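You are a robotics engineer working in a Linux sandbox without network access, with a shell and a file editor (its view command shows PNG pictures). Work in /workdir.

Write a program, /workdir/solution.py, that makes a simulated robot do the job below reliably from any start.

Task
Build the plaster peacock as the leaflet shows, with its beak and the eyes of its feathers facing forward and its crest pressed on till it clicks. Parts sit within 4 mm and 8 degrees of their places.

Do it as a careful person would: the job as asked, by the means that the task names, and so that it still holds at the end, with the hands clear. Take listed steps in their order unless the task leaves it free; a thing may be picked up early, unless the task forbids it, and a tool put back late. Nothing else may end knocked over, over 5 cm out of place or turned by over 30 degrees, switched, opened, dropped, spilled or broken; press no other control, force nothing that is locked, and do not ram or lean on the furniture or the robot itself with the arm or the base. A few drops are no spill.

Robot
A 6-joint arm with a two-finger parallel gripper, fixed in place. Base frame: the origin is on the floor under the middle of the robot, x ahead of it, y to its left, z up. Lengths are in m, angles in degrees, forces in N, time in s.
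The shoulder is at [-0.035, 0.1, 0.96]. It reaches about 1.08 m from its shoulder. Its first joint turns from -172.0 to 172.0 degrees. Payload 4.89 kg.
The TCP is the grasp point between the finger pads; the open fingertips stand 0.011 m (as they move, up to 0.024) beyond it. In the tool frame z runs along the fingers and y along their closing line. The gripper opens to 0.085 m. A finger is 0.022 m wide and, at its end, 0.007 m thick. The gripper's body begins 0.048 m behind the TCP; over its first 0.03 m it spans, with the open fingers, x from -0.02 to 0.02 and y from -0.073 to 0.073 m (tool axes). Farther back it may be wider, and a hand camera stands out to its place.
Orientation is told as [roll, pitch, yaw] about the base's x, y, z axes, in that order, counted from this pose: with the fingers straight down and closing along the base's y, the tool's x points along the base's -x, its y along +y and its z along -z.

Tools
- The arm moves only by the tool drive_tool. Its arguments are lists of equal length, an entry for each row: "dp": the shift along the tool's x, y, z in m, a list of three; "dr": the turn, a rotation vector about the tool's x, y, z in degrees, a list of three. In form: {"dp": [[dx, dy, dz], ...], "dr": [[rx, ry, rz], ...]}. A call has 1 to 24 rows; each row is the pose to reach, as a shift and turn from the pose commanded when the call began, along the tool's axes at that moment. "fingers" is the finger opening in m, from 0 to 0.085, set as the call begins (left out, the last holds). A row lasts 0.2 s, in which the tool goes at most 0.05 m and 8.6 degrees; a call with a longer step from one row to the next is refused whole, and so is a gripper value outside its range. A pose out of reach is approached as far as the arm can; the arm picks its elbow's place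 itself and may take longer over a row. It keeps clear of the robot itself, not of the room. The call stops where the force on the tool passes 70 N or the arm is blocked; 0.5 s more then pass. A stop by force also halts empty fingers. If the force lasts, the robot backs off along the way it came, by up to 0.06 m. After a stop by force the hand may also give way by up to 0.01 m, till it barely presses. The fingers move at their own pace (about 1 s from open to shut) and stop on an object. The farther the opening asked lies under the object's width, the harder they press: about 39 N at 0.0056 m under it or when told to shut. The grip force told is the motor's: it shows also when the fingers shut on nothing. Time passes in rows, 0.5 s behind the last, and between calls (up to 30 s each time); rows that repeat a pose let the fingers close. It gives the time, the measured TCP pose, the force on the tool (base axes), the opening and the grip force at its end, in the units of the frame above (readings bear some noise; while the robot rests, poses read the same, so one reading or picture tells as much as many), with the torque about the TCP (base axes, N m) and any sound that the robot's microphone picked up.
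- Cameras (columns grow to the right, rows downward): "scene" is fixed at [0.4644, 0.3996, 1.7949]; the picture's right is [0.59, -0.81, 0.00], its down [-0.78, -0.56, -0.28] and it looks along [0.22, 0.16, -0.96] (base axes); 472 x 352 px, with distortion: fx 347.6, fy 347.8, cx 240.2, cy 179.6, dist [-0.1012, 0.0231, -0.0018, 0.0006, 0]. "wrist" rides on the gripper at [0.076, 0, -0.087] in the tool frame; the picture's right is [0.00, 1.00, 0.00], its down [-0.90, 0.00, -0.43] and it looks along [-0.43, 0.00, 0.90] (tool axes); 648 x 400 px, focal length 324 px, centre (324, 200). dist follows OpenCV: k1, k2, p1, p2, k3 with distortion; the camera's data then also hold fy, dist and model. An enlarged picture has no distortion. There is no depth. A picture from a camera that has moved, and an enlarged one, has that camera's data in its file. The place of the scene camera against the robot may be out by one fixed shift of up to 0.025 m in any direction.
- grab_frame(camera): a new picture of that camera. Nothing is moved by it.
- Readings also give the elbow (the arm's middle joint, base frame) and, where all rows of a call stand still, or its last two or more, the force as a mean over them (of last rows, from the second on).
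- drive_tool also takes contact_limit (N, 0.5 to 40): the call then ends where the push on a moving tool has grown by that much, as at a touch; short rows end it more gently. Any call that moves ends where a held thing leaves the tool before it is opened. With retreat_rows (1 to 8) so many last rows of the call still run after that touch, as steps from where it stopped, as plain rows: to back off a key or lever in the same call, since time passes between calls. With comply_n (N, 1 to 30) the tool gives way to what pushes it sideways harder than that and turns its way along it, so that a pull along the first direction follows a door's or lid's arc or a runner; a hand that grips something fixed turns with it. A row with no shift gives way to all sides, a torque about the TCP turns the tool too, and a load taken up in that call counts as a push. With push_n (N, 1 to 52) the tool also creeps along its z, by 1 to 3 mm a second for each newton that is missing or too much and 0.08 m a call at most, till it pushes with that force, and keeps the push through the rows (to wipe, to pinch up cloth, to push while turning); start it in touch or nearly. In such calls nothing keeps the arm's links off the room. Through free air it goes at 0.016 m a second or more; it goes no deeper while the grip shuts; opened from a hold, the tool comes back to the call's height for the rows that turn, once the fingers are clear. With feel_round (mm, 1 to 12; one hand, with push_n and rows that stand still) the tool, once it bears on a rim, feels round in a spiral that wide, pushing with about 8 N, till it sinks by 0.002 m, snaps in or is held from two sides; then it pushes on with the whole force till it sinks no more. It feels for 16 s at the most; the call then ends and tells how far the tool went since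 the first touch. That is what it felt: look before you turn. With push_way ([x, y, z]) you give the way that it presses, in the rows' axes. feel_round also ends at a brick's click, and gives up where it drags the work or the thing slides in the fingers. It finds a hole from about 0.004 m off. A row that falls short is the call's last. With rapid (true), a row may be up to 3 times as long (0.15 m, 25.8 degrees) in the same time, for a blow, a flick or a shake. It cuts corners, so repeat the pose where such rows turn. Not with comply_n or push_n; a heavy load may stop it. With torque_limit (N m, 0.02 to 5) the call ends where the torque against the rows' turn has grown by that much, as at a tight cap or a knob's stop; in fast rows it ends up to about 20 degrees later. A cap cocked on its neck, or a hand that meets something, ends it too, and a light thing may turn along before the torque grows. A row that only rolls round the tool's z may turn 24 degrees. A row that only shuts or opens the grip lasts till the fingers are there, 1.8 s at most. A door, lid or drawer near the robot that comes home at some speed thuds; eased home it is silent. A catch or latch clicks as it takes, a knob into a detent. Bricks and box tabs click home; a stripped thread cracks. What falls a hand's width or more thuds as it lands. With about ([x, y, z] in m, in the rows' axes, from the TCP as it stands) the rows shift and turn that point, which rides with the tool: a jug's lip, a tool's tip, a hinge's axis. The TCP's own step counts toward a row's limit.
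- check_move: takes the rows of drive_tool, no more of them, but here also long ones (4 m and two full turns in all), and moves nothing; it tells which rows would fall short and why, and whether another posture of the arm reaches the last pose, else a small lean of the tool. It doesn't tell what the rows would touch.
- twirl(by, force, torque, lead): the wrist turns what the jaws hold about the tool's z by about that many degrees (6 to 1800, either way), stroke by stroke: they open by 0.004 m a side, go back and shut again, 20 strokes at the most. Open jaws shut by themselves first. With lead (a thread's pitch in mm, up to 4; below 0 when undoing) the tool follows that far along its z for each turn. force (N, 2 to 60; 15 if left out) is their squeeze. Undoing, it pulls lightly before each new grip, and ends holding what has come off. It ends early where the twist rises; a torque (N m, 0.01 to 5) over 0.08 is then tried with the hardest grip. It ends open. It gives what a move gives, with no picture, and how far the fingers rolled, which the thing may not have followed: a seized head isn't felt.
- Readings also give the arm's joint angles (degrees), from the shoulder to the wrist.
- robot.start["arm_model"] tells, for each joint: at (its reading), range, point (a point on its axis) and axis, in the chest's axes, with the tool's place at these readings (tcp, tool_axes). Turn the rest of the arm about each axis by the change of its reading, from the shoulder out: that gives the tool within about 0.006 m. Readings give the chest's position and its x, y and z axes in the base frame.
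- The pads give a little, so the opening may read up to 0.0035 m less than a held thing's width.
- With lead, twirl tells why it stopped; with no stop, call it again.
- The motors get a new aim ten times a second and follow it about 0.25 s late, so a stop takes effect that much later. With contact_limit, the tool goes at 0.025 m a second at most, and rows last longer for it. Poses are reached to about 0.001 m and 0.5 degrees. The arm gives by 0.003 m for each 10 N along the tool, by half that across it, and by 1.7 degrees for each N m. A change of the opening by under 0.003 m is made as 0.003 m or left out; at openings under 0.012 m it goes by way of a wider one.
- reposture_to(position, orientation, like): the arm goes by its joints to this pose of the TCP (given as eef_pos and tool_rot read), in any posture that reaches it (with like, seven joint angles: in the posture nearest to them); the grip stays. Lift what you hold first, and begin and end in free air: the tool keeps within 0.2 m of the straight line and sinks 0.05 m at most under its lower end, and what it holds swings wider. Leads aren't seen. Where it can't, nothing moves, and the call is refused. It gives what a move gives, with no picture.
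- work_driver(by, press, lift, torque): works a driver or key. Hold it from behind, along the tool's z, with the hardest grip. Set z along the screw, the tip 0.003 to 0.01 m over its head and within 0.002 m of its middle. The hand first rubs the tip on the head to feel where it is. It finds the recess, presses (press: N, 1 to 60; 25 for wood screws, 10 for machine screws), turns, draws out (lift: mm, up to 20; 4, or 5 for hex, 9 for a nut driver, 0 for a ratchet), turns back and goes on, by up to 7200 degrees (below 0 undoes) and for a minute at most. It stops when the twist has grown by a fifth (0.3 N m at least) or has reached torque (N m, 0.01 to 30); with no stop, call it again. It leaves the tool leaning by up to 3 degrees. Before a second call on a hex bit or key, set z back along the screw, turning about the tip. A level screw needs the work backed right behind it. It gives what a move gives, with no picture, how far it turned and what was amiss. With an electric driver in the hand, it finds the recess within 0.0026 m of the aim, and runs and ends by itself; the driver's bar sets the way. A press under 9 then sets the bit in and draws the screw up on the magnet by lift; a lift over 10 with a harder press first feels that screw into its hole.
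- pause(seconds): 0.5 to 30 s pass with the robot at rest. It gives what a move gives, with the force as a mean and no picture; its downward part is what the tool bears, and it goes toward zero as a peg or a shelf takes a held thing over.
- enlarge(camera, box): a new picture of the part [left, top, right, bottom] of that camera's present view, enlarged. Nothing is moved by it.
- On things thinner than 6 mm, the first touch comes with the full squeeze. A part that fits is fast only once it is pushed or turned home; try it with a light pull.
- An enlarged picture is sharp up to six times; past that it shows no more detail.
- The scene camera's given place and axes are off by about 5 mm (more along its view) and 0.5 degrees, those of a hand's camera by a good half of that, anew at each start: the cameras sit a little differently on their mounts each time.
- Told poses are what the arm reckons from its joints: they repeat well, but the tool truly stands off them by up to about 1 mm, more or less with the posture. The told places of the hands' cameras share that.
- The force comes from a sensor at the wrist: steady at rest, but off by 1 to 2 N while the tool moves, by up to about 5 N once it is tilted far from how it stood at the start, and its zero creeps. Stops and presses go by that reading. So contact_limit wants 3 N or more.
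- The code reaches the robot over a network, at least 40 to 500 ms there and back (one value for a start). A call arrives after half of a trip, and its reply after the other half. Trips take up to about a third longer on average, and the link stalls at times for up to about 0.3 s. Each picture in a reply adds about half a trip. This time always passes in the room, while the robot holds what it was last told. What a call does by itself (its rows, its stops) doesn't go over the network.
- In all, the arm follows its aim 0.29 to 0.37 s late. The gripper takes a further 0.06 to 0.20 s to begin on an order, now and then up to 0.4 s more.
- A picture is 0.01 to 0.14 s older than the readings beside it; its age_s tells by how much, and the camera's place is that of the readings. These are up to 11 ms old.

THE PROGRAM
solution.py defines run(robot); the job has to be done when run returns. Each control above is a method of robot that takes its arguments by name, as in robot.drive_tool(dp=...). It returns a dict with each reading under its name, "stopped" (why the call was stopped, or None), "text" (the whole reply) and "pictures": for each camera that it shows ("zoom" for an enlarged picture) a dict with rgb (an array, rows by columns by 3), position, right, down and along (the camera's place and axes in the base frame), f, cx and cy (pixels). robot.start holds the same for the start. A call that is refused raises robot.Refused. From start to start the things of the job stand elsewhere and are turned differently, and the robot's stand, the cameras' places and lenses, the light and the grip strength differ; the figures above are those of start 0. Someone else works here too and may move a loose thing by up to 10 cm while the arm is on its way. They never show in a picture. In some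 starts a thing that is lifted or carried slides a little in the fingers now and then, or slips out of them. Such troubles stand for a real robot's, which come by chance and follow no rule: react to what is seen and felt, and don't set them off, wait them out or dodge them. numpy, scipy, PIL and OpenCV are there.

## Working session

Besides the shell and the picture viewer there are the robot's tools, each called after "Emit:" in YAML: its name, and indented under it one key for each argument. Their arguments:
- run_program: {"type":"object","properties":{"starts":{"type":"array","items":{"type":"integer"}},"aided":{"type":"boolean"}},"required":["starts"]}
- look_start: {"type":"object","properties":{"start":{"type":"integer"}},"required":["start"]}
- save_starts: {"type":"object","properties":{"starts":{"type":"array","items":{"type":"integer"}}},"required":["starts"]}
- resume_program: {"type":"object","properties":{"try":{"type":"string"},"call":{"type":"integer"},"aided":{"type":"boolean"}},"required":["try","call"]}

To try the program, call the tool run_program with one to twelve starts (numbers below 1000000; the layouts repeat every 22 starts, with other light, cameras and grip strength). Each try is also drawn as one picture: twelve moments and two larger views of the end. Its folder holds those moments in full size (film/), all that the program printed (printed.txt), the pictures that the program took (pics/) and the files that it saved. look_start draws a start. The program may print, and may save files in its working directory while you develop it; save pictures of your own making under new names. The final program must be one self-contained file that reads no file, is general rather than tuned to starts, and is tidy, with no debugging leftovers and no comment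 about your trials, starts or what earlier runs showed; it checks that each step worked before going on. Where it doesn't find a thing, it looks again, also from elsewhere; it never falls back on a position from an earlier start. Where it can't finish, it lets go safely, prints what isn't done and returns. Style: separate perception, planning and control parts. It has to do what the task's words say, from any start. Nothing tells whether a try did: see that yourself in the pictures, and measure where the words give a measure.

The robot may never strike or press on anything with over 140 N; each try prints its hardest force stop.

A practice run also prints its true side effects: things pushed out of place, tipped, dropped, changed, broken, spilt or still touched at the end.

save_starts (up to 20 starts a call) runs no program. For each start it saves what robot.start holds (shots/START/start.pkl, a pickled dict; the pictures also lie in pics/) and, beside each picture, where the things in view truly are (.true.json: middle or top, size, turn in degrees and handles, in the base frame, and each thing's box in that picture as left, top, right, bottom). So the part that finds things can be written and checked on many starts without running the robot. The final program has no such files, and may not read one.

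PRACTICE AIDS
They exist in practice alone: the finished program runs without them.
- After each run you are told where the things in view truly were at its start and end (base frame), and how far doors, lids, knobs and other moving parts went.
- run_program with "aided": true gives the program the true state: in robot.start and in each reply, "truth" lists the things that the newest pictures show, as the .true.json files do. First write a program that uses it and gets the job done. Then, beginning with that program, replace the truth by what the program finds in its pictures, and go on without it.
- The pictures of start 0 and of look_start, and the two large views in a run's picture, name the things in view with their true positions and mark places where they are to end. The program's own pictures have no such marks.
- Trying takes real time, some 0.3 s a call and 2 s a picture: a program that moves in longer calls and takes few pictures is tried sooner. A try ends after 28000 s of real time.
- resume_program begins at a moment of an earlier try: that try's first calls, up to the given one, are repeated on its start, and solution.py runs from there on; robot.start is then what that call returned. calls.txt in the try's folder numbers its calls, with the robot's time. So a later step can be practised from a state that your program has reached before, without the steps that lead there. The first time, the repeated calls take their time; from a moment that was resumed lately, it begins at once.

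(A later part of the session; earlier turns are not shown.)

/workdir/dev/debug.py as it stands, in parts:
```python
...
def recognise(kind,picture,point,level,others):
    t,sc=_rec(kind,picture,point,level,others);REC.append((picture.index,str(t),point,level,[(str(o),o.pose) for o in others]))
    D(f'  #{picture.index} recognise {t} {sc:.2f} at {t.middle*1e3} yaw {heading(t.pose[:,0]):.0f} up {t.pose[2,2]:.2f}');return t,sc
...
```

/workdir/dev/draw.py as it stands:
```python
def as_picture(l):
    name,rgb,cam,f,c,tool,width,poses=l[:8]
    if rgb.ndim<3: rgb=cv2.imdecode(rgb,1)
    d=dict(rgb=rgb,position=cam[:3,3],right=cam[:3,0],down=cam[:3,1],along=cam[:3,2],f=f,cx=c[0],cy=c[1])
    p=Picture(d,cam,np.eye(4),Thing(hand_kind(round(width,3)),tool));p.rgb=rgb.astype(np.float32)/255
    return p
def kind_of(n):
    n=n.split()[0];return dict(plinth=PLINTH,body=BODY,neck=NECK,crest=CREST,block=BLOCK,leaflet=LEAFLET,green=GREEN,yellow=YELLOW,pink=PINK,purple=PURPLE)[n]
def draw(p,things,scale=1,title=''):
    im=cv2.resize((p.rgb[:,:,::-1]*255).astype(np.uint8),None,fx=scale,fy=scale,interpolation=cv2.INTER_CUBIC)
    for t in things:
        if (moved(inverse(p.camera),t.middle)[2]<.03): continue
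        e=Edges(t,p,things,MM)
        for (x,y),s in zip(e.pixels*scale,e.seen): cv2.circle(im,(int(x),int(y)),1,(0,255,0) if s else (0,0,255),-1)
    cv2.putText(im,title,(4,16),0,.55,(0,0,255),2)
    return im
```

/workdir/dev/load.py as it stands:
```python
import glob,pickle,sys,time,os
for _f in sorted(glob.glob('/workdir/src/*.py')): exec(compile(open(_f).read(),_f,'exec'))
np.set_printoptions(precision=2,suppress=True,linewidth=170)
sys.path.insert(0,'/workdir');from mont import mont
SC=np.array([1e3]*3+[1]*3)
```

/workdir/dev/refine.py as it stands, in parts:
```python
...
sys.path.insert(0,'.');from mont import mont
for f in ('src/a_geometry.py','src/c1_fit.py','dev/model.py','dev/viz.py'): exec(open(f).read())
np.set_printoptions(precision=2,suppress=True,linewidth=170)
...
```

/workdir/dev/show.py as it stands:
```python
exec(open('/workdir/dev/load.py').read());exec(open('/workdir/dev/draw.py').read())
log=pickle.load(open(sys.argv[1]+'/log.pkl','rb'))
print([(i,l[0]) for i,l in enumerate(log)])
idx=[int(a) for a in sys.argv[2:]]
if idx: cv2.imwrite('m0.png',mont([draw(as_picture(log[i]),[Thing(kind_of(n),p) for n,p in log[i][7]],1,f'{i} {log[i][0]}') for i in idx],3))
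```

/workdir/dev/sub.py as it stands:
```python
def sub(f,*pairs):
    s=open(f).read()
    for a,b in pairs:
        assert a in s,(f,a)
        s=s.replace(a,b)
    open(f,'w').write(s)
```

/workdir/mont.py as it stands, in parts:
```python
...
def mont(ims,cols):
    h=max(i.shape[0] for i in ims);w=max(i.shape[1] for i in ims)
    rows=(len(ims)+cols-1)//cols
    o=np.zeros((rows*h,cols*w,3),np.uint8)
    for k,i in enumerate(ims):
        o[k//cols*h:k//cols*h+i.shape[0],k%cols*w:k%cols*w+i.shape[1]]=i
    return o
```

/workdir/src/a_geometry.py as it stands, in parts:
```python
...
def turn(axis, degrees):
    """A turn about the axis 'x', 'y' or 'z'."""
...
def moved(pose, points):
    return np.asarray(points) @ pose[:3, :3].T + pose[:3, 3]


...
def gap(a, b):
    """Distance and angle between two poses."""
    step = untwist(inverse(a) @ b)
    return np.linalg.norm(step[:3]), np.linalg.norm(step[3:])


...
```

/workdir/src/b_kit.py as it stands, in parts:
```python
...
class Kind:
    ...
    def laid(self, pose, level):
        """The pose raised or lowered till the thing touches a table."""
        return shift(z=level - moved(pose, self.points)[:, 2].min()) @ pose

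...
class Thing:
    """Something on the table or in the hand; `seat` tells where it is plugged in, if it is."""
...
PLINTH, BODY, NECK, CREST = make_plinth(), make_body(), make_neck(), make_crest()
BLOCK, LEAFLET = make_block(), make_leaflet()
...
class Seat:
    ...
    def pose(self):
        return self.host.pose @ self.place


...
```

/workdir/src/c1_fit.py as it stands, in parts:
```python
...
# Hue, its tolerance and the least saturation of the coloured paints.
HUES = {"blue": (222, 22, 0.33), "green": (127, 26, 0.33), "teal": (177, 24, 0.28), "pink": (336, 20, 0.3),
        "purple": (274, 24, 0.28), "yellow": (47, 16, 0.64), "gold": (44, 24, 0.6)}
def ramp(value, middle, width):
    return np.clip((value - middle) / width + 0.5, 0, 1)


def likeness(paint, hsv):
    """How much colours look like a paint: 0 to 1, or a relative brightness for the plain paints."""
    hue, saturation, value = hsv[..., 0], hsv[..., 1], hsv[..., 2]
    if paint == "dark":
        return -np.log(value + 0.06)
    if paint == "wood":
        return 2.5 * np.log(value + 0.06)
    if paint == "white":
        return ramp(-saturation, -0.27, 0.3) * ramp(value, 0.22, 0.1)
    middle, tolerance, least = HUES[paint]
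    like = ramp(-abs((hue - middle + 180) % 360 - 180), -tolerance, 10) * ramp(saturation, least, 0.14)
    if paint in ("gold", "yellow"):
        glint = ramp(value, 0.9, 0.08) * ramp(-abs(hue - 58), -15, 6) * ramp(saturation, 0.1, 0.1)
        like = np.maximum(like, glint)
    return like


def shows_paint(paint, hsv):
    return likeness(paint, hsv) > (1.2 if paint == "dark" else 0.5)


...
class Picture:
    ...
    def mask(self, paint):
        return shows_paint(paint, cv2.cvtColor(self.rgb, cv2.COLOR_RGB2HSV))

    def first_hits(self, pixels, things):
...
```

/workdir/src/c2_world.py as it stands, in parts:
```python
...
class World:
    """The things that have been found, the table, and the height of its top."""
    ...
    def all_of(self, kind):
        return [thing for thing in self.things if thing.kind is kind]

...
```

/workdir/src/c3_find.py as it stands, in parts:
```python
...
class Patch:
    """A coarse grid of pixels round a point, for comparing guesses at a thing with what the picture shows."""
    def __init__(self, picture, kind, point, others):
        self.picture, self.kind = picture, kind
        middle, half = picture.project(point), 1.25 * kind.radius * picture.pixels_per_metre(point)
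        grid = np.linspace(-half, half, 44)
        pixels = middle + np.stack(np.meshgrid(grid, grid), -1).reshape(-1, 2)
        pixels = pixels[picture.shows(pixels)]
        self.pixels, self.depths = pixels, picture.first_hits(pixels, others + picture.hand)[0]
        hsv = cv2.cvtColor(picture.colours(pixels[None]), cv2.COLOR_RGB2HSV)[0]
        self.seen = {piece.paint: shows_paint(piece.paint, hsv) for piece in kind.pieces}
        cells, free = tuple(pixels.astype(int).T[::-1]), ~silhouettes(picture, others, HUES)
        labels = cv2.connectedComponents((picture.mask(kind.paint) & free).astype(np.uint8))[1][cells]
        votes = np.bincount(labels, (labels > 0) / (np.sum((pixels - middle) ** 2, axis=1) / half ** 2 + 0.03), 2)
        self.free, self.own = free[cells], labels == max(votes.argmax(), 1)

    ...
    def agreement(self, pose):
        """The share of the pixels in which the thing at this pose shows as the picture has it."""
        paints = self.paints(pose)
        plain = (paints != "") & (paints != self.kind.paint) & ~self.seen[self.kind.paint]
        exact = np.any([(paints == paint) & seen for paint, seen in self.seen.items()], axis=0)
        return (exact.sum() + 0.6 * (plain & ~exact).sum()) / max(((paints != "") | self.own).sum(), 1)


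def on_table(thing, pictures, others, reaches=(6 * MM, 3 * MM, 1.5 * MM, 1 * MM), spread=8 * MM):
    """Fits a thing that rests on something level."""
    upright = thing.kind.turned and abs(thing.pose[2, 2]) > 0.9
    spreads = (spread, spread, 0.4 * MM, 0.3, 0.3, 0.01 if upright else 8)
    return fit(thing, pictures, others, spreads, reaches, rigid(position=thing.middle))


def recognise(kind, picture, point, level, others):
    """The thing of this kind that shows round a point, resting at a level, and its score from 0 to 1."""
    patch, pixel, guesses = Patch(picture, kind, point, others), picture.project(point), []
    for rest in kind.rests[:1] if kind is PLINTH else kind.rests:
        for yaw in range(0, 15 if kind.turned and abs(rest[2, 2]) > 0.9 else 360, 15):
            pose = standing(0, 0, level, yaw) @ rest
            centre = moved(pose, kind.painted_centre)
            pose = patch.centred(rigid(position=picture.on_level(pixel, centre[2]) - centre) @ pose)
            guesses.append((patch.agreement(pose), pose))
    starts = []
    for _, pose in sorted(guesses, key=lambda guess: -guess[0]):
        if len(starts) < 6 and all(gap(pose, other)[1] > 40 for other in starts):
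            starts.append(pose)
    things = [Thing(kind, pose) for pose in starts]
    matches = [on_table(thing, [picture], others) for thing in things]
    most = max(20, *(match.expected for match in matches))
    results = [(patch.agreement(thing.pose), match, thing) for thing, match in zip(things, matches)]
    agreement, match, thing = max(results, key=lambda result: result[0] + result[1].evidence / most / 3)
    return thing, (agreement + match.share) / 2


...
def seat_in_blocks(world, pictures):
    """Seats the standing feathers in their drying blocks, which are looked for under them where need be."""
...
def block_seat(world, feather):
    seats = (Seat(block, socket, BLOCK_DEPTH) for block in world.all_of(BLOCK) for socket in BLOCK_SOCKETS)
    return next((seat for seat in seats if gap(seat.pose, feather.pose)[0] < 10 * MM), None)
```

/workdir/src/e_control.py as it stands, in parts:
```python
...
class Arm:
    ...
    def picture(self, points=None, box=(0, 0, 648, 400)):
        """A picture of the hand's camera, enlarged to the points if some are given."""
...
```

```bash
cd /workdir; for s in 15 17; do echo == $s; cat runs/017_start$s/debug.txt; done; echo == 8; cat runs/016_start8/debug.txt; python dev/show.py runs/017_start15 8 9 10 11 12 13 14 15 16
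```

```text
== 15
   9   #0 recognise plinth 0.92 at [517.14 583.4  792.43] yaw 71 up 1.00
  36   #9 recognise pink feather 0.88 at [711.88 457.12 810.54] yaw -40 up 1.00
  39   #10 recognise pink feather 0.82 at [249.73 816.38 810.5 ] yaw -77 up 1.00
  41   #11 recognise yellow feather 0.85 at [758.78 418.9  810.52] yaw -39 up 1.00
  42   #12 recognise yellow feather 0.88 at [290.2  640.06 810.53] yaw -76 up 1.00
  44   #13 recognise green feather 0.26 at [614.06 414.11 744.7 ] yaw -135 up -0.00
  45   #14 recognise green feather 0.45 at [277.29 699.28 810.31] yaw 103 up 1.00
  46   #15 recognise green feather 0.67 at [263.06 757.61 810.44] yaw -77 up 1.00
  49   #16 recognise body 0.23 at [609.51 315.57 762.01] yaw 102 up 1.00
  53   #17 recognise body 0.87 at [615.44 398.63 762.85] yaw -13 up 1.00
  55   #18 recognise neck 0.88 at [566.19 320.97 784.68] yaw -84 up 1.00
  56   #19 recognise crest 0.34 at [ 415.06 1267.5   748.42] yaw 66 up 0.12
  61   #21 recognise purple feather 0.82 at [802.75 379.21 810.5 ] yaw -39 up 1.00
  63   #22 recognise green feather 0.55 at [273.02 709.09 810.41] yaw 106 up 1.00
  64   #23 recognise crest 0.88 at [634.85 264.94 750.09] yaw 0 up 1.00
  73   #26 recognise green feather 0.76 at [273.56 696.7  810.48] yaw -79 up 1.00
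  75   #27 recognise green feather 0.49 at [260.49 754.45 810.53] yaw 164 up 1.00
  80   #29 recognise green feather 0.28 at [303.08 788.41 744.49] yaw 22 up 0.01
  95   #33 recognise green feather 0.84 at [263.42 756.45 810.41] yaw -77 up 1.00
== 17
   8   #0 recognise plinth 0.75 at [561.72 561.8  781.94] yaw 34 up 1.00
  36   #9 recognise pink feather 0.85 at [714.94 396.84 809.86] yaw -65 up 1.00
  38   #10 recognise pink feather 0.85 at [329.04 882.23 809.88] yaw -48 up 1.00
  40   #11 recognise yellow feather 0.81 at [740.74 342.33 809.97] yaw -65 up 1.00
  42   #12 recognise yellow feather 0.90 at [446.9  744.53 809.88] yaw -49 up 1.00
  44   #13 recognise body 0.93 at [286.21 698.6  761.98] yaw 30 up 1.00
  46   #14 recognise neck 0.41 at [782.16 529.67 754.97] yaw -75 up -0.01
  47   #15 recognise crest 0.00 at [580.7  573.22 749.29] yaw 0 up 1.00
  48   #16 recognise crest 0.21 at [299.24 874.82 747.82] yaw 54 up 0.13
  50   #17 recognise crest 0.45 at [651.69 453.99 747.8 ] yaw 18 up 0.12
  51   #18 recognise crest 0.18 at [347.02 819.24 747.82] yaw -157 up 0.12
  55   #20 recognise purple feather 0.77 at [766.65 289.44 809.73] yaw -65 up 1.00
  56   #21 recognise green feather 0.57 at [368.55 838.25 809.63] yaw 131 up 1.00
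  58   #22 recognise green feather 0.75 at [407.25 791.69 809.72] yaw -49 up 1.00
  60   #23 recognise neck 0.78 at [754.64 523.59 783.92] yaw -69 up 1.00
  61   #24 recognise crest 0.00 at [585.68 583.29 749.29] yaw 0 up 1.00
  63   #25 recognise crest 0.26 at [372.93 899.87 747.74] yaw -173 up 0.13
  65   #26 recognise crest 0.88 at [624.   317.01 749.32] yaw -0 up 1.00
  69   #28 recognise green feather 0.48 at [368.07 842.69 809.66] yaw -59 up 1.00
  76   #30 recognise green feather 0.53 at [360.55 853.97 809.82] yaw 122 up 1.00
  80   #32 recognise green feather 0.81 at [366.47 834.92 809.78] yaw -50 up 1.00
== 8
  11   #0 recognise plinth 0.79 at [572.68 583.   777.83] yaw -54 up 1.00
  45   #9 recognise pink feather 0.88 at [311.25 831.69 810.99] yaw -49 up 1.00
  47   #10 recognise pink feather 0.90 at [740.16 410.47 810.99] yaw -38 up 1.00
  49   #11 recognise yellow feather 0.93 at [427.85 693.63 810.98] yaw -49 up 1.00
  51   #12 recognise yellow feather 0.87 at [787.1  373.39 811.03] yaw -38 up 1.00
  53   #13 recognise green feather 0.85 at [350.08 785.47 810.99] yaw -49 up 1.00
  55   #14 recognise green feather 0.87 at [389.01 739.51 810.98] yaw -49 up 1.00
  58   #15 recognise body 0.96 at [464.82 478.47 763.53] yaw -139 up 1.00
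  60   #16 recognise neck 0.84 at [799.58 481.79 749.94] yaw 149 up -0.02
  62   #17 recognise crest 0.35 at [ 506.54 1259.18  748.91] yaw -156 up 0.13
  67   #19 recognise purple feather 0.83 at [835.21 336.94 810.97] yaw -38 up 1.00
  69   #20 recognise crest 0.90 at [740.71 266.45 750.52] yaw 0 up 1.00
[(0, 'overview'), (1, 'overview'), (2, 'overview'), (3, 'calibrate'), (4, 'calibrate'), (5, 'calibrate'), (6, 'calibrate'), (7, 'calibrate'), (8, 'survey'), (9, 'pick_out'), (10, 'pick_out'), (11, 'pick_out'), (12, 'pick_out'), (13, 'pick_out'), (14, 'pick_out'), (15, 'pick_out'), (16, 'pick_out'), (17, 'pick_out'), (18, 'pick_out'), (19, 'pick_out'), (20, 'survey'), (21, 'pick_out'), (22, 'pick_out'), (23, 'pick_out'), (24, 'survey'), (25, 'survey'), (26, 'pick_out'), (27, 'pick_out'), (28, 'survey'), (29, 'pick_out'), (30, 'survey'), (31, 'survey'), (32, 'survey'), (33, 'pick_out')]
```

View /workdir/m0.png

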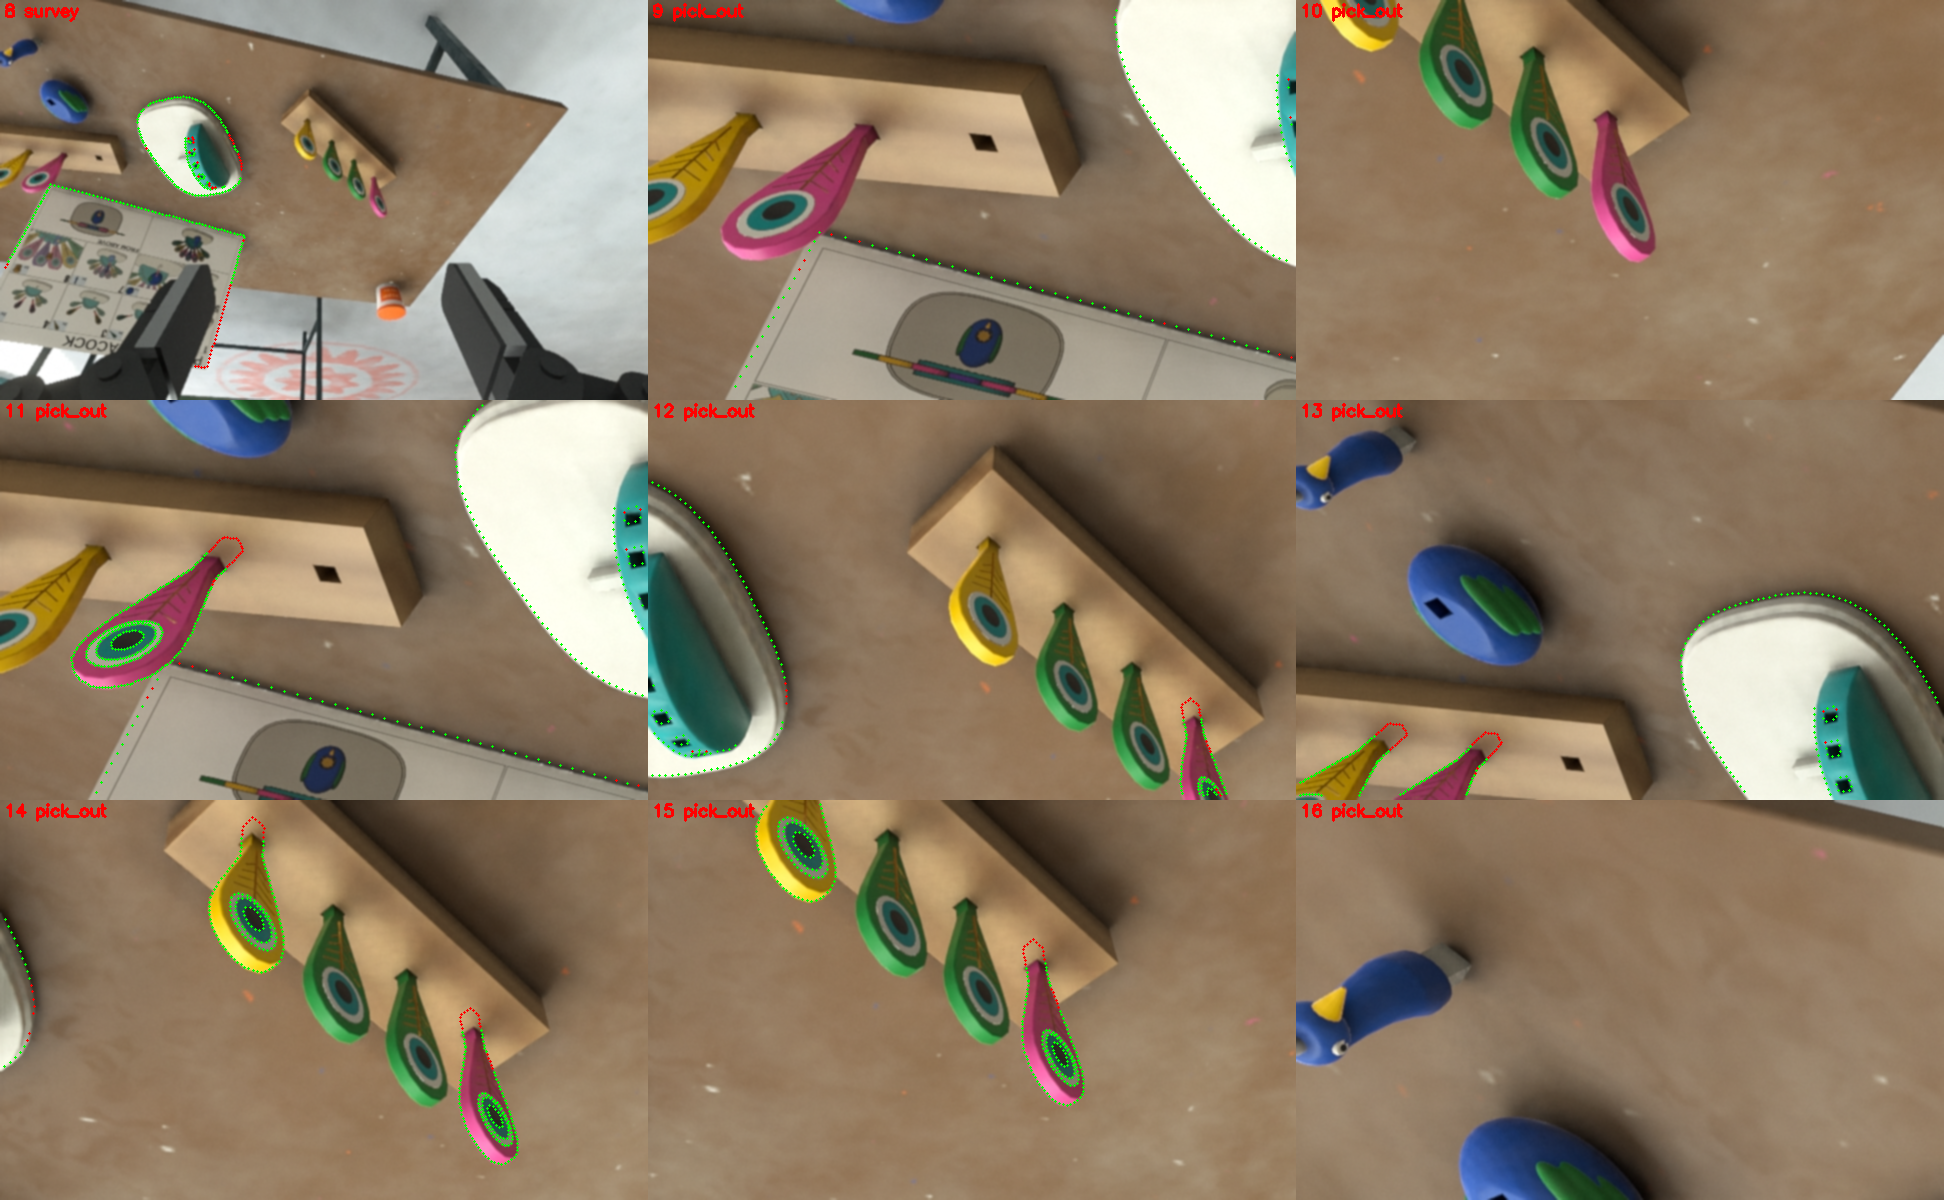

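```bash
cd /workdir; mkdir -p sv; for d in runs/015_start* runs/016_start* runs/017_start*; do s=${d##*start}; ln -sfn ../$d sv/$s; done; cat dev/truthworld.py; cat > dev/t8.py <<'E'
exec(open('/workdir/dev/load.py').read());exec(open('/workdir/dev/draw.py').read())
def load(s):
    log=pickle.load(open(f'sv/{s}/log.pkl','rb'));REC,things,level,us,ol,corr=pickle.load(open(f'sv/{s}/world.pkl','rb'))
    w=World();w.things=[Thing(kind_of(n),p) for n,p in things];w.level=level
    sh=w.table.usable.shape
    w.table.usable=np.unpackbits(us)[:sh[0]*sh[1]].reshape(sh)>0;w.table.outline=np.unpackbits(ol)[:sh[0]*sh[1]].reshape(sh)>0
    for t in w.things:
        if t.kind.name=='feather': t.seat=block_seat(w,t)
    return log,REC,w
E
cat > dev/t9.py <<'E'
exec(open('/workdir/dev/t8.py').read())
ims=[]
for s,idx in ((15,(14,15,22)),(17,(21,28,30)),(17,(14,)),(2,(17,19))):
    log,REC,w=load(s)
    for i,n,point,level,others in REC:
        if i in idx:
            p=as_picture(log[i]);k=kind_of(n);others=[Thing(kind_of(a),b) for a,b in others]
            t,sc=recognise(k,p,point,level,others)
            pa=Patch(p,k,point,others)
            im=draw(p,[t],1,f'{s} {i} {sc:.2f} agr {pa.agreement(t.pose):.2f}')
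            im[p.mask(k.paint)]//=2
            for (x,y) in pa.pixels[pa.own]: cv2.circle(im,(int(x),int(y)),1,(255,255,255),-1)
            ims.append(im)
cv2.imwrite('m0.png',mont(ims,3))
E
python dev/t9.py
```

```text
KINDS={'plinth':PLINTH,'body':BODY,'neck':NECK,'crest':CREST,'block':BLOCK,'leaflet':LEAFLET,'green':GREEN,'yellow':YELLOW,'pink':PINK,'purple':PURPLE}
def truth_world(T):
    w=World();w.level=.74;seen=[]
    for o in T:
        n=o['name'].split();k=KINDS.get(n[0]) or KINDS.get(n[-1])
        if k is None or any(kk is k and np.linalg.norm(np.array(c)-o['centre'])<.03 for kk,c in seen): continue
        seen.append((k,o['centre']))
        p=standing(*o['centre'][:2],.74+k.foot,o['yaw'])
        if k is NECK: p=p@shift(y=.0062)
        if k is LEAFLET: p=p@shift(y=-.0965)
        if o['tilt']>5 and k is NECK: p=standing(*o['centre'][:2],.74,o['yaw'])@shift(*(-moved(k.rests[1],k.centre))[:2])@k.rests[1]
        w.things.append(Thing(k,p))
    for t in w.things:
        if t.kind.name=='feather':
            for b in w.all_of(BLOCK):
                for s in BLOCK_SOCKETS:
                    if gap(b.pose@s,t.pose)[0]<.01: t.seat=Seat(b,s,BLOCK_DEPTH)
    return w
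```

View /workdir/m0.png

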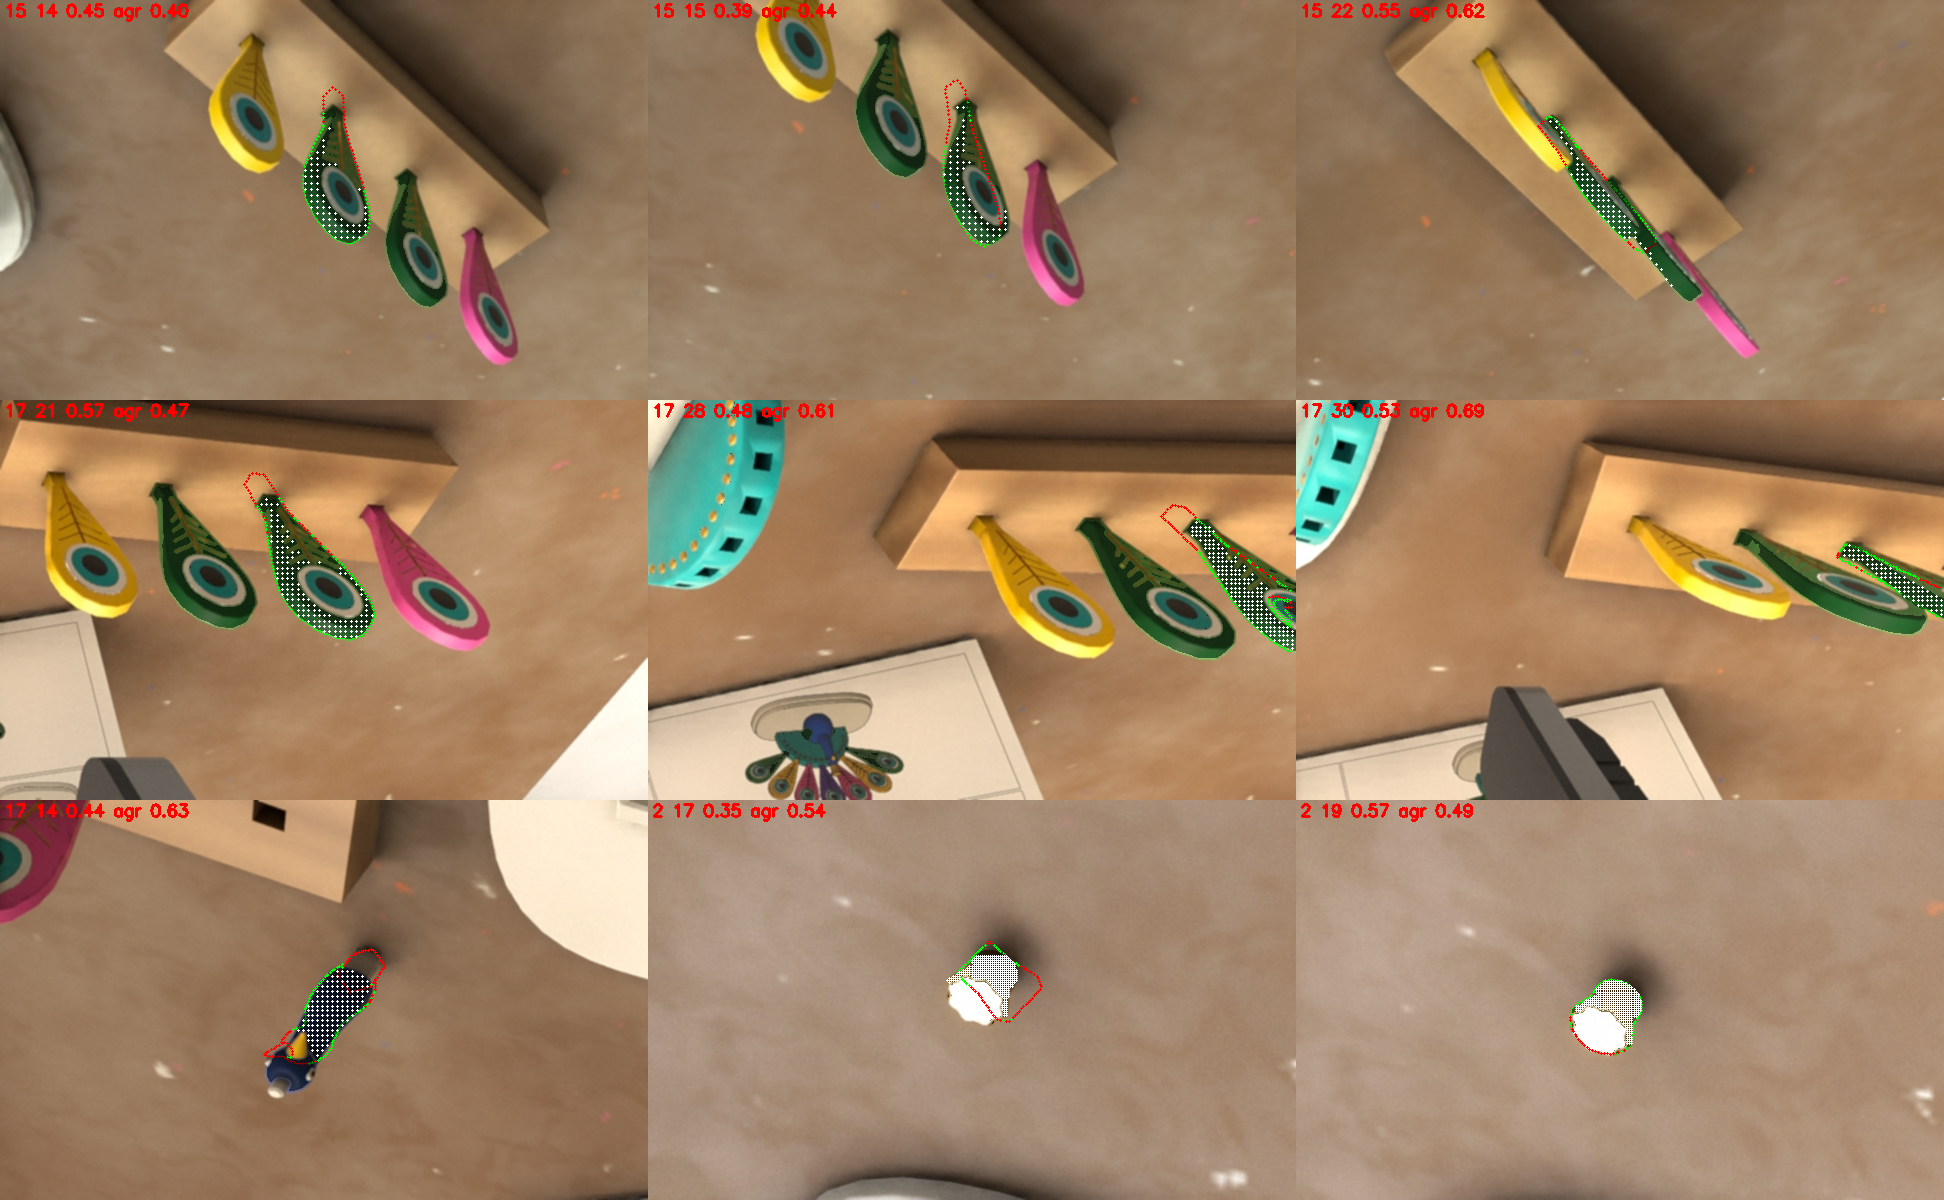

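```bash
cd /workdir; python - <<'E'
exec(open('dev/sub.py').read())
sub('src/c1_fit.py',('"green": (127, 26, 0.33)','"green": (113, 41, 0.33)'),
('''        like = np.maximum(like, glint)
    return like
''','''        like = np.maximum(like, glint)
    if paint == "gold":
        like = np.maximum(like, ramp(value, 0.97, 0.04))
    return like
'''),
('''        return shows_paint(paint, cv2.cvtColor(self.rgb, cv2.COLOR_RGB2HSV))
''','''        """Where a coloured paint shows without glare."""
        hsv = cv2.cvtColor(self.rgb, cv2.COLOR_RGB2HSV)
        return shows_paint(paint, hsv) & (hsv[..., 1] > (0.45 if paint == "gold" else 0.1))
'''))
sub('src/c3_find.py',
('''        labels = cv2.connectedComponents((picture.mask(kind.paint) & free).astype(np.uint8))[1][cells]
''','''        painted = np.any([picture.mask(paint) for paint in self.seen if paint in HUES], axis=0)
        painted = cv2.morphologyEx(painted.astype(np.uint8), cv2.MORPH_CLOSE, np.ones((5, 5), np.uint8))
        labels = cv2.connectedComponents(painted * free)[1][cells] * picture.mask(kind.paint)[cells]
'''))
E
cat > dev/t10.py <<'E'
exec(open('/workdir/dev/t8.py').read())
from multiprocessing import Pool
def one(s):
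    log,REC,w=load(s);out=[]
    for i,n,point,level,others in REC:
        if n=='plinth': continue
        p=as_picture(log[i]);k=kind_of(n);others=[Thing(kind_of(a),b) for a,b in others]
        t,sc=recognise(k,p,point,level,others)
        near=min(w.all_of(k),key=lambda o:np.linalg.norm(o.middle-t.middle))
        d=np.linalg.norm(near.middle-t.middle);a=0 if k is CREST and t.pose[2,2]>.9 else gap(near.pose,t.pose)[1]
        out.append((s,i,n,sc,d*1e3,a))
    return out
with Pool(2) as P: R=sum(P.map(one,range(22)),[])
for n in sorted({r[2] for r in R}):
    good=[r for r in R if r[2]==n and r[4]<6 and r[5]<8];bad=[r for r in R if r[2]==n and r not in good]
    print(n,'good',np.sort([r[3] for r in good])[:8],len(good))
    print('    bad',[(r[0],r[1],round(r[3],2),round(r[4]),round(r[5])) for r in sorted(bad,key=lambda r:-r[3]) if r[3]>.5 or r[4]<40][:10])
E
time python dev/t10.py
```

```text
body good [0.86 0.86 0.87 0.89 0.89 0.9  0.9  0.9 ] 22
    bad []
crest good [0.56 0.66 0.71 0.84 0.86 0.86 0.86 0.87] 28
    bad []
green feather good [0.75 0.78 0.81 0.81 0.84 0.85 0.85 0.86] 54
    bad [(6, 24, np.float64(0.74), 1, 180), (6, 19, np.float64(0.73), 2, 180), (17, 30, np.float64(0.64), 7, 172), (15, 27, np.float64(0.62), 2, 176), (15, 22, np.float64(0.59), 12, 175)]
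neck good [0.77 0.78 0.85 0.85 0.87 0.87 0.87 0.87] 23
    bad []
pink feather good [0.79 0.82 0.83 0.84 0.85 0.86 0.86 0.86] 44
    bad []
purple feather good [0.67 0.72 0.72 0.75 0.76 0.77 0.78 0.79] 24
    bad []
yellow feather good [0.76 0.79 0.81 0.84 0.85 0.86 0.86 0.87] 44
    bad []
real	1m22.399s
user	2m39.451s
sys	0m1.355s
```

```bash
cd /workdir; cat > dev/t9.py <<'E'
exec(open('/workdir/dev/t8.py').read())
ims=[]
for s,idx in eval(sys.argv[1]):
    log,REC,w=load(s)
    for i,n,point,level,others in REC:
        if i in idx or n.split()[0] in idx:
            p=as_picture(log[i]);k=kind_of(n);others=[Thing(kind_of(a),b) for a,b in others]
            t,sc=recognise(k,p,point,level,others)
            if n.split()[0] in idx and sc>.76: continue
            pa=Patch(p,k,point,others)
            im=draw(p,[t],1,f'{s} {i} {sc:.2f} agr {pa.agreement(t.pose):.2f}')
            for (x,y) in pa.pixels[pa.own]: cv2.circle(im,(int(x),int(y)),1,(255,255,255),-1)
            if sc>.5: ims.append(im)
cv2.imwrite('m0.png',cv2.resize(mont(ims[:12],4),None,fx=.7,fy=.7,interpolation=cv2.INTER_AREA))
E
python dev/t9.py "[(6,(19,24))]+[(s,('crest','purple')) for s in range(22)]"
```

```text
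(no output)
```

View /workdir/m0.png

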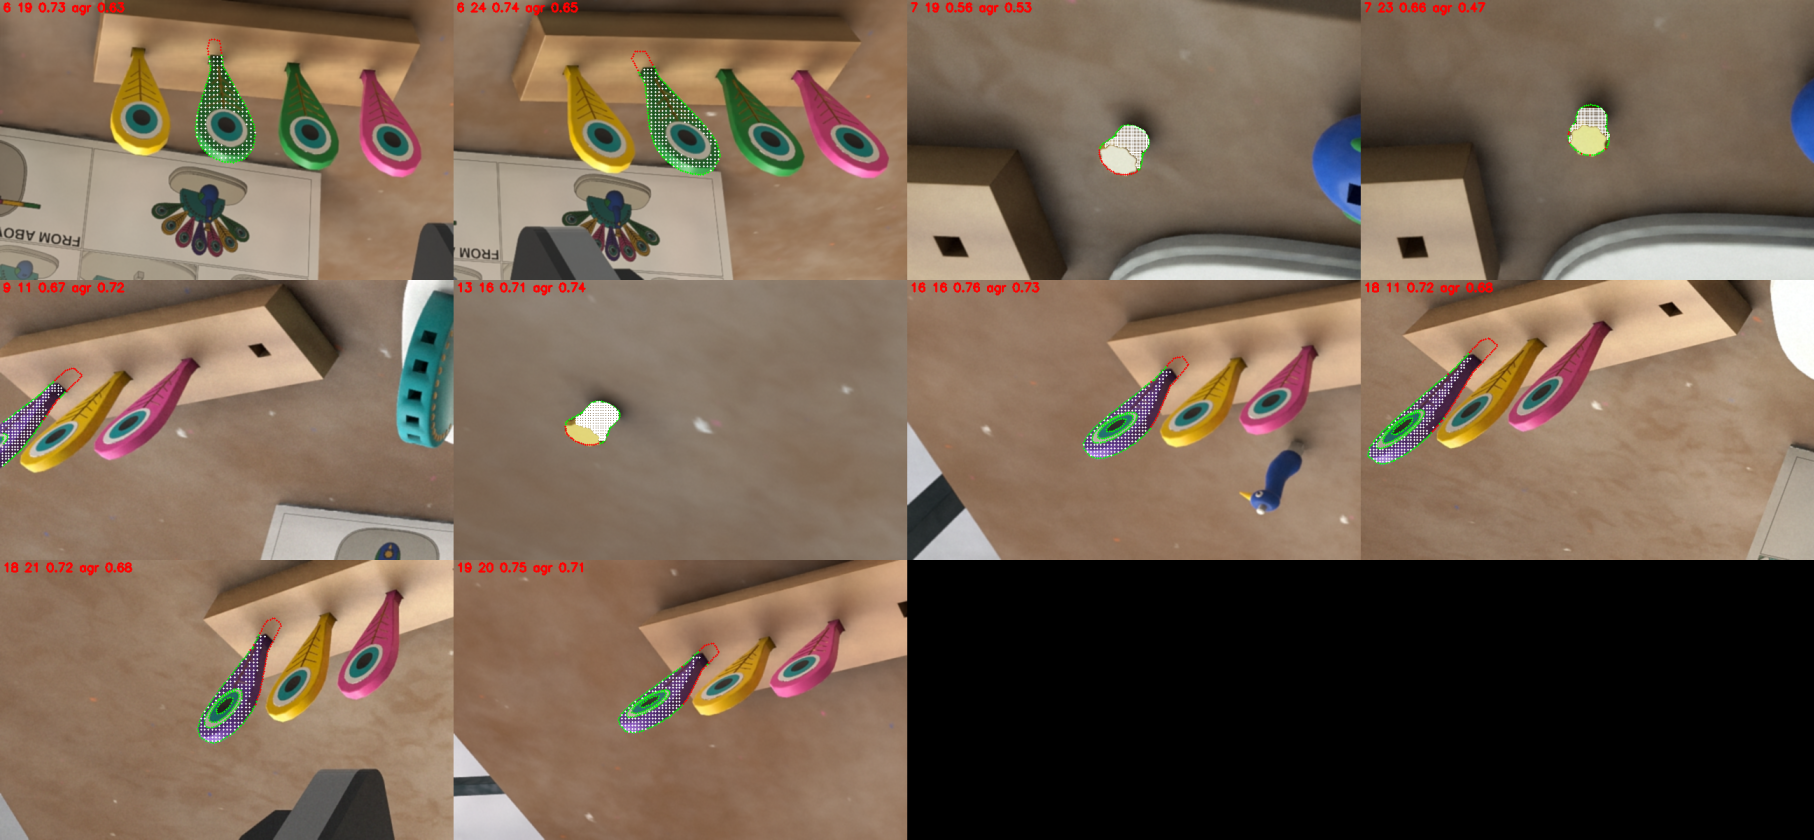

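```bash
cd /workdir; python - <<'E'
exec(open('dev/sub.py').read())
sub('src/c1_fit.py',('''    if paint in ("gold", "yellow"):
        glint = ramp(value, 0.9, 0.08) * ramp(-abs(hue - 58), -15, 6) * ramp(saturation, 0.1, 0.1)
        like = np.maximum(like, glint)
    if paint == "gold":
        like = np.maximum(like, ramp(value, 0.97, 0.04))
''','''    if paint in ("gold", "yellow"):
        glint = ramp(value, 0.8, 0.08) * ramp(-abs(hue - 58), -13, 6) * ramp(saturation, 0.2, 0.1)
        like = np.maximum(like, glint)
    if paint == "gold":
        like = np.maximum(like, ramp(value, 0.82, 0.06) * ramp(-saturation, -0.22, 0.1))
'''))
sub('src/c3_find.py',
('''        if len(starts) < 6 and all(gap(pose, other)[1] > 40 for other in starts):
            starts.append(pose)
    things = [Thing(kind, pose) for pose in starts]
    matches = [on_table(thing, [picture], others) for thing in things]
    most = max(20, *(match.expected for match in matches))
    results = [(patch.agreement(thing.pose), match, thing) for thing, match in zip(things, matches)]
    agreement, match, thing = max(results, key=lambda result: result[0] + result[1].evidence / most / 3)
    return thing, (agreement + match.share) / 2
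''','''        if len(starts) < 5 and all(gap(pose, other)[1] > 40 for other in starts):
            starts.append(pose)
    results = []

    def refine(start):
        thing = Thing(kind, start)
        match = on_table(thing, [picture], others)
        results.append((patch.agreement(thing.pose), match, thing))
        most = max(20, *(match.expected for _, match, _ in results))
        return max(results, key=lambda result: result[0] + result[1].evidence / most / 3)

    _, _, best = [refine(start) for start in starts][-1]
    agreement, match, best = refine(kind.laid(best.pose @ turn("z", 180), moved(best.pose, kind.points)[:, 2].min()))
    return best, (agreement + match.share) / 2
'''))
E
time python dev/t10.py
```

```text
body good [0.86 0.86 0.87 0.89 0.89 0.9  0.9  0.9 ] 22
    bad []
crest good [0.85 0.87 0.87 0.88 0.88 0.88 0.88 0.89] 28
    bad []
green feather good [0.63 0.75 0.78 0.81 0.81 0.84 0.84 0.85] 57
    bad [(17, 30, np.float64(0.66), 6, 9), (15, 22, np.float64(0.59), 12, 175)]
neck good [0.77 0.78 0.85 0.85 0.87 0.87 0.87 0.87] 23
    bad []
pink feather good [0.79 0.82 0.83 0.84 0.85 0.86 0.86 0.86] 44
    bad []
purple feather good [0.67 0.72 0.72 0.75 0.76 0.77 0.78 0.79] 24
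    bad []
yellow feather good [0.76 0.79 0.81 0.84 0.85 0.86 0.87 0.87] 44
    bad []
real	1m15.936s
user	2m26.408s
sys	0m1.414s
```

```bash
cd /workdir; cat > dev/t11.py <<'E'
exec(open('/workdir/dev/t8.py').read())
_on=on_table
for s in (15,1,9):
    log,REC,w=load(s)
    w.things=[t for t in w.things if t.kind is not BLOCK]
    for t in w.things: t.seat=None
    pics=[as_picture(l) for l in log if l[0]=='survey']
    def on_table(t,*a):
        p0=t.pose.copy();m=_on(t,*a);print(s,len(pics),m,round(m.share,2),np.array(gap(p0,t.pose))*(1e3,1));return m
    seat_in_blocks(w,pics[:3])
    print([(str(t),bool(t.seat)) for t in w.things])
E
python dev/t11.py | head -60
```

```text
15 8 Match(found=np.int64(105), expected=283) 0.37 [27.36  0.35]
15 8 Match(found=np.int64(30), expected=179) 0.17 [21.66  0.17]
15 8 Match(found=np.int64(189), expected=293) 0.65 [4.54 0.23]
15 8 Match(found=np.int64(11), expected=230) 0.05 [25.35  0.36]
15 8 Match(found=np.int64(112), expected=340) 0.33 [4.45 0.44]
15 8 Match(found=np.int64(15), expected=287) 0.05 [14.41 11.44]
15 8 Match(found=np.int64(84), expected=356) 0.24 [4.49 0.33]
15 8 Match(found=np.int64(34), expected=323) 0.11 [8.3  9.31]
15 8 Match(found=np.int64(170), expected=270) 0.63 [5.49 0.94]
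15 8 Match(found=np.int64(23), expected=302) 0.08 [12.39  1.68]
15 8 Match(found=np.int64(103), expected=212) 0.49 [4.54 1.16]
15 8 Match(found=np.int64(7), expected=307) 0.02 [18.99  8.5 ]
15 8 Match(found=np.int64(69), expected=207) 0.33 [22.59  0.92]
15 8 Match(found=np.int64(10), expected=300) 0.03 [18.99 13.75]
15 8 Match(found=np.int64(32), expected=192) 0.17 [21.1   1.33]
15 8 Match(found=np.int64(18), expected=273) 0.07 [5.92 0.87]
[('plinth', False), ('leaflet', False), ('pink feather', True), ('pink feather', True), ('yellow feather', True), ('yellow feather', True), ('body', False), ('neck', False), ('purple feather', True), ('crest', False), ('green feather', True), ('green feather', True), ('block', False), ('block', False)]
1 4 Match(found=np.int64(193), expected=210) 0.92 [2.27 0.79]
1 4 Match(found=np.int64(35), expected=191) 0.18 [12.28  2.58]
1 4 Match(found=np.int64(102), expected=213) 0.48 [18.18  0.79]
1 4 Match(found=np.int64(17), expected=261) 0.07 [10.63  3.66]
1 4 Match(found=np.int64(61), expected=199) 0.31 [14.3   0.81]
1 4 Match(found=np.int64(16), expected=258) 0.06 [9.41 3.35]
1 4 Match(found=np.int64(32), expected=202) 0.16 [17.14  1.4 ]
1 4 Match(found=np.int64(22), expected=253) 0.09 [7.07 0.36]
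1 4 Match(found=np.int64(147), expected=257) 0.57 [28.06  0.57]
1 4 Match(found=np.int64(37), expected=248) 0.15 [27.87  0.26]
1 4 Match(found=np.int64(247), expected=251) 0.98 [3.51 0.63]
1 4 Match(found=np.int64(7), expected=282) 0.02 [17.8  17.71]
1 4 Match(found=np.int64(168), expected=293) 0.57 [3.36 0.29]
1 4 Match(found=np.int64(13), expected=250) 0.05 [28.7   6.32]
1 4 Match(found=np.int64(135), expected=341) 0.4 [3.28 0.19]
1 4 Match(found=np.int64(19), expected=296) 0.06 [27.61  0.76]
[('plinth', False), ('leaflet', False), ('pink feather', True), ('pink feather', True), ('yellow feather', True), ('green feather', True), ('body', False), ('neck', False), ('crest', False), ('purple feather', True), ('yellow feather', True), ('green feather', True), ('block', False), ('block', False)]
9 3 Match(found=np.int64(230), expected=239) 0.96 [0.95 0.5 ]
9 3 Match(found=np.int64(48), expected=213) 0.23 [8.41 0.32]
9 3 Match(found=np.int64(138), expected=242) 0.57 [0.63 0.52]
9 3 Match(found=np.int64(26), expected=228) 0.11 [26.81  0.99]
9 3 Match(found=np.int64(110), expected=270) 0.41 [25.46  0.48]
9 3 Match(found=np.int64(34), expected=230) 0.15 [13.91  1.58]
9 3 Match(found=np.int64(60), expected=265) 0.23 [25.67  1.34]
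9 3 Match(found=np.int64(38), expected=287) 0.13 [6.43 0.66]
9 3 Match(found=np.int64(138), expected=243) 0.57 [27.12  0.23]
9 3 Match(found=np.int64(54), expected=276) 0.2 [6.39 0.29]
9 3 Match(found=np.int64(242), expected=249) 0.97 [2.35 0.35]
9 3 Match(found=np.int64(6), expected=287) 0.02 [26.38  8.68]
9 3 Match(found=np.int64(163), expected=292) 0.56 [1.83 0.4 ]
9 3 Match(found=np.int64(8), expected=321) 0.02 [27.96 27.47]
9 3 Match(found=np.int64(134), expected=293) 0.46 [2.21 0.43]
9 3 Match(found=np.int64(41), expected=365) 0.11 [22.42  0.26]
[('plinth', False), ('leaflet', False), ('pink feather', True), ('pink feather', True), ('yellow feather', True), ('yellow feather', True), ('green feather', True), ('green feather', True), ('body', False), ('neck', False), ('crest', False), ('purple feather', True), ('block', False), ('block', False)]
```

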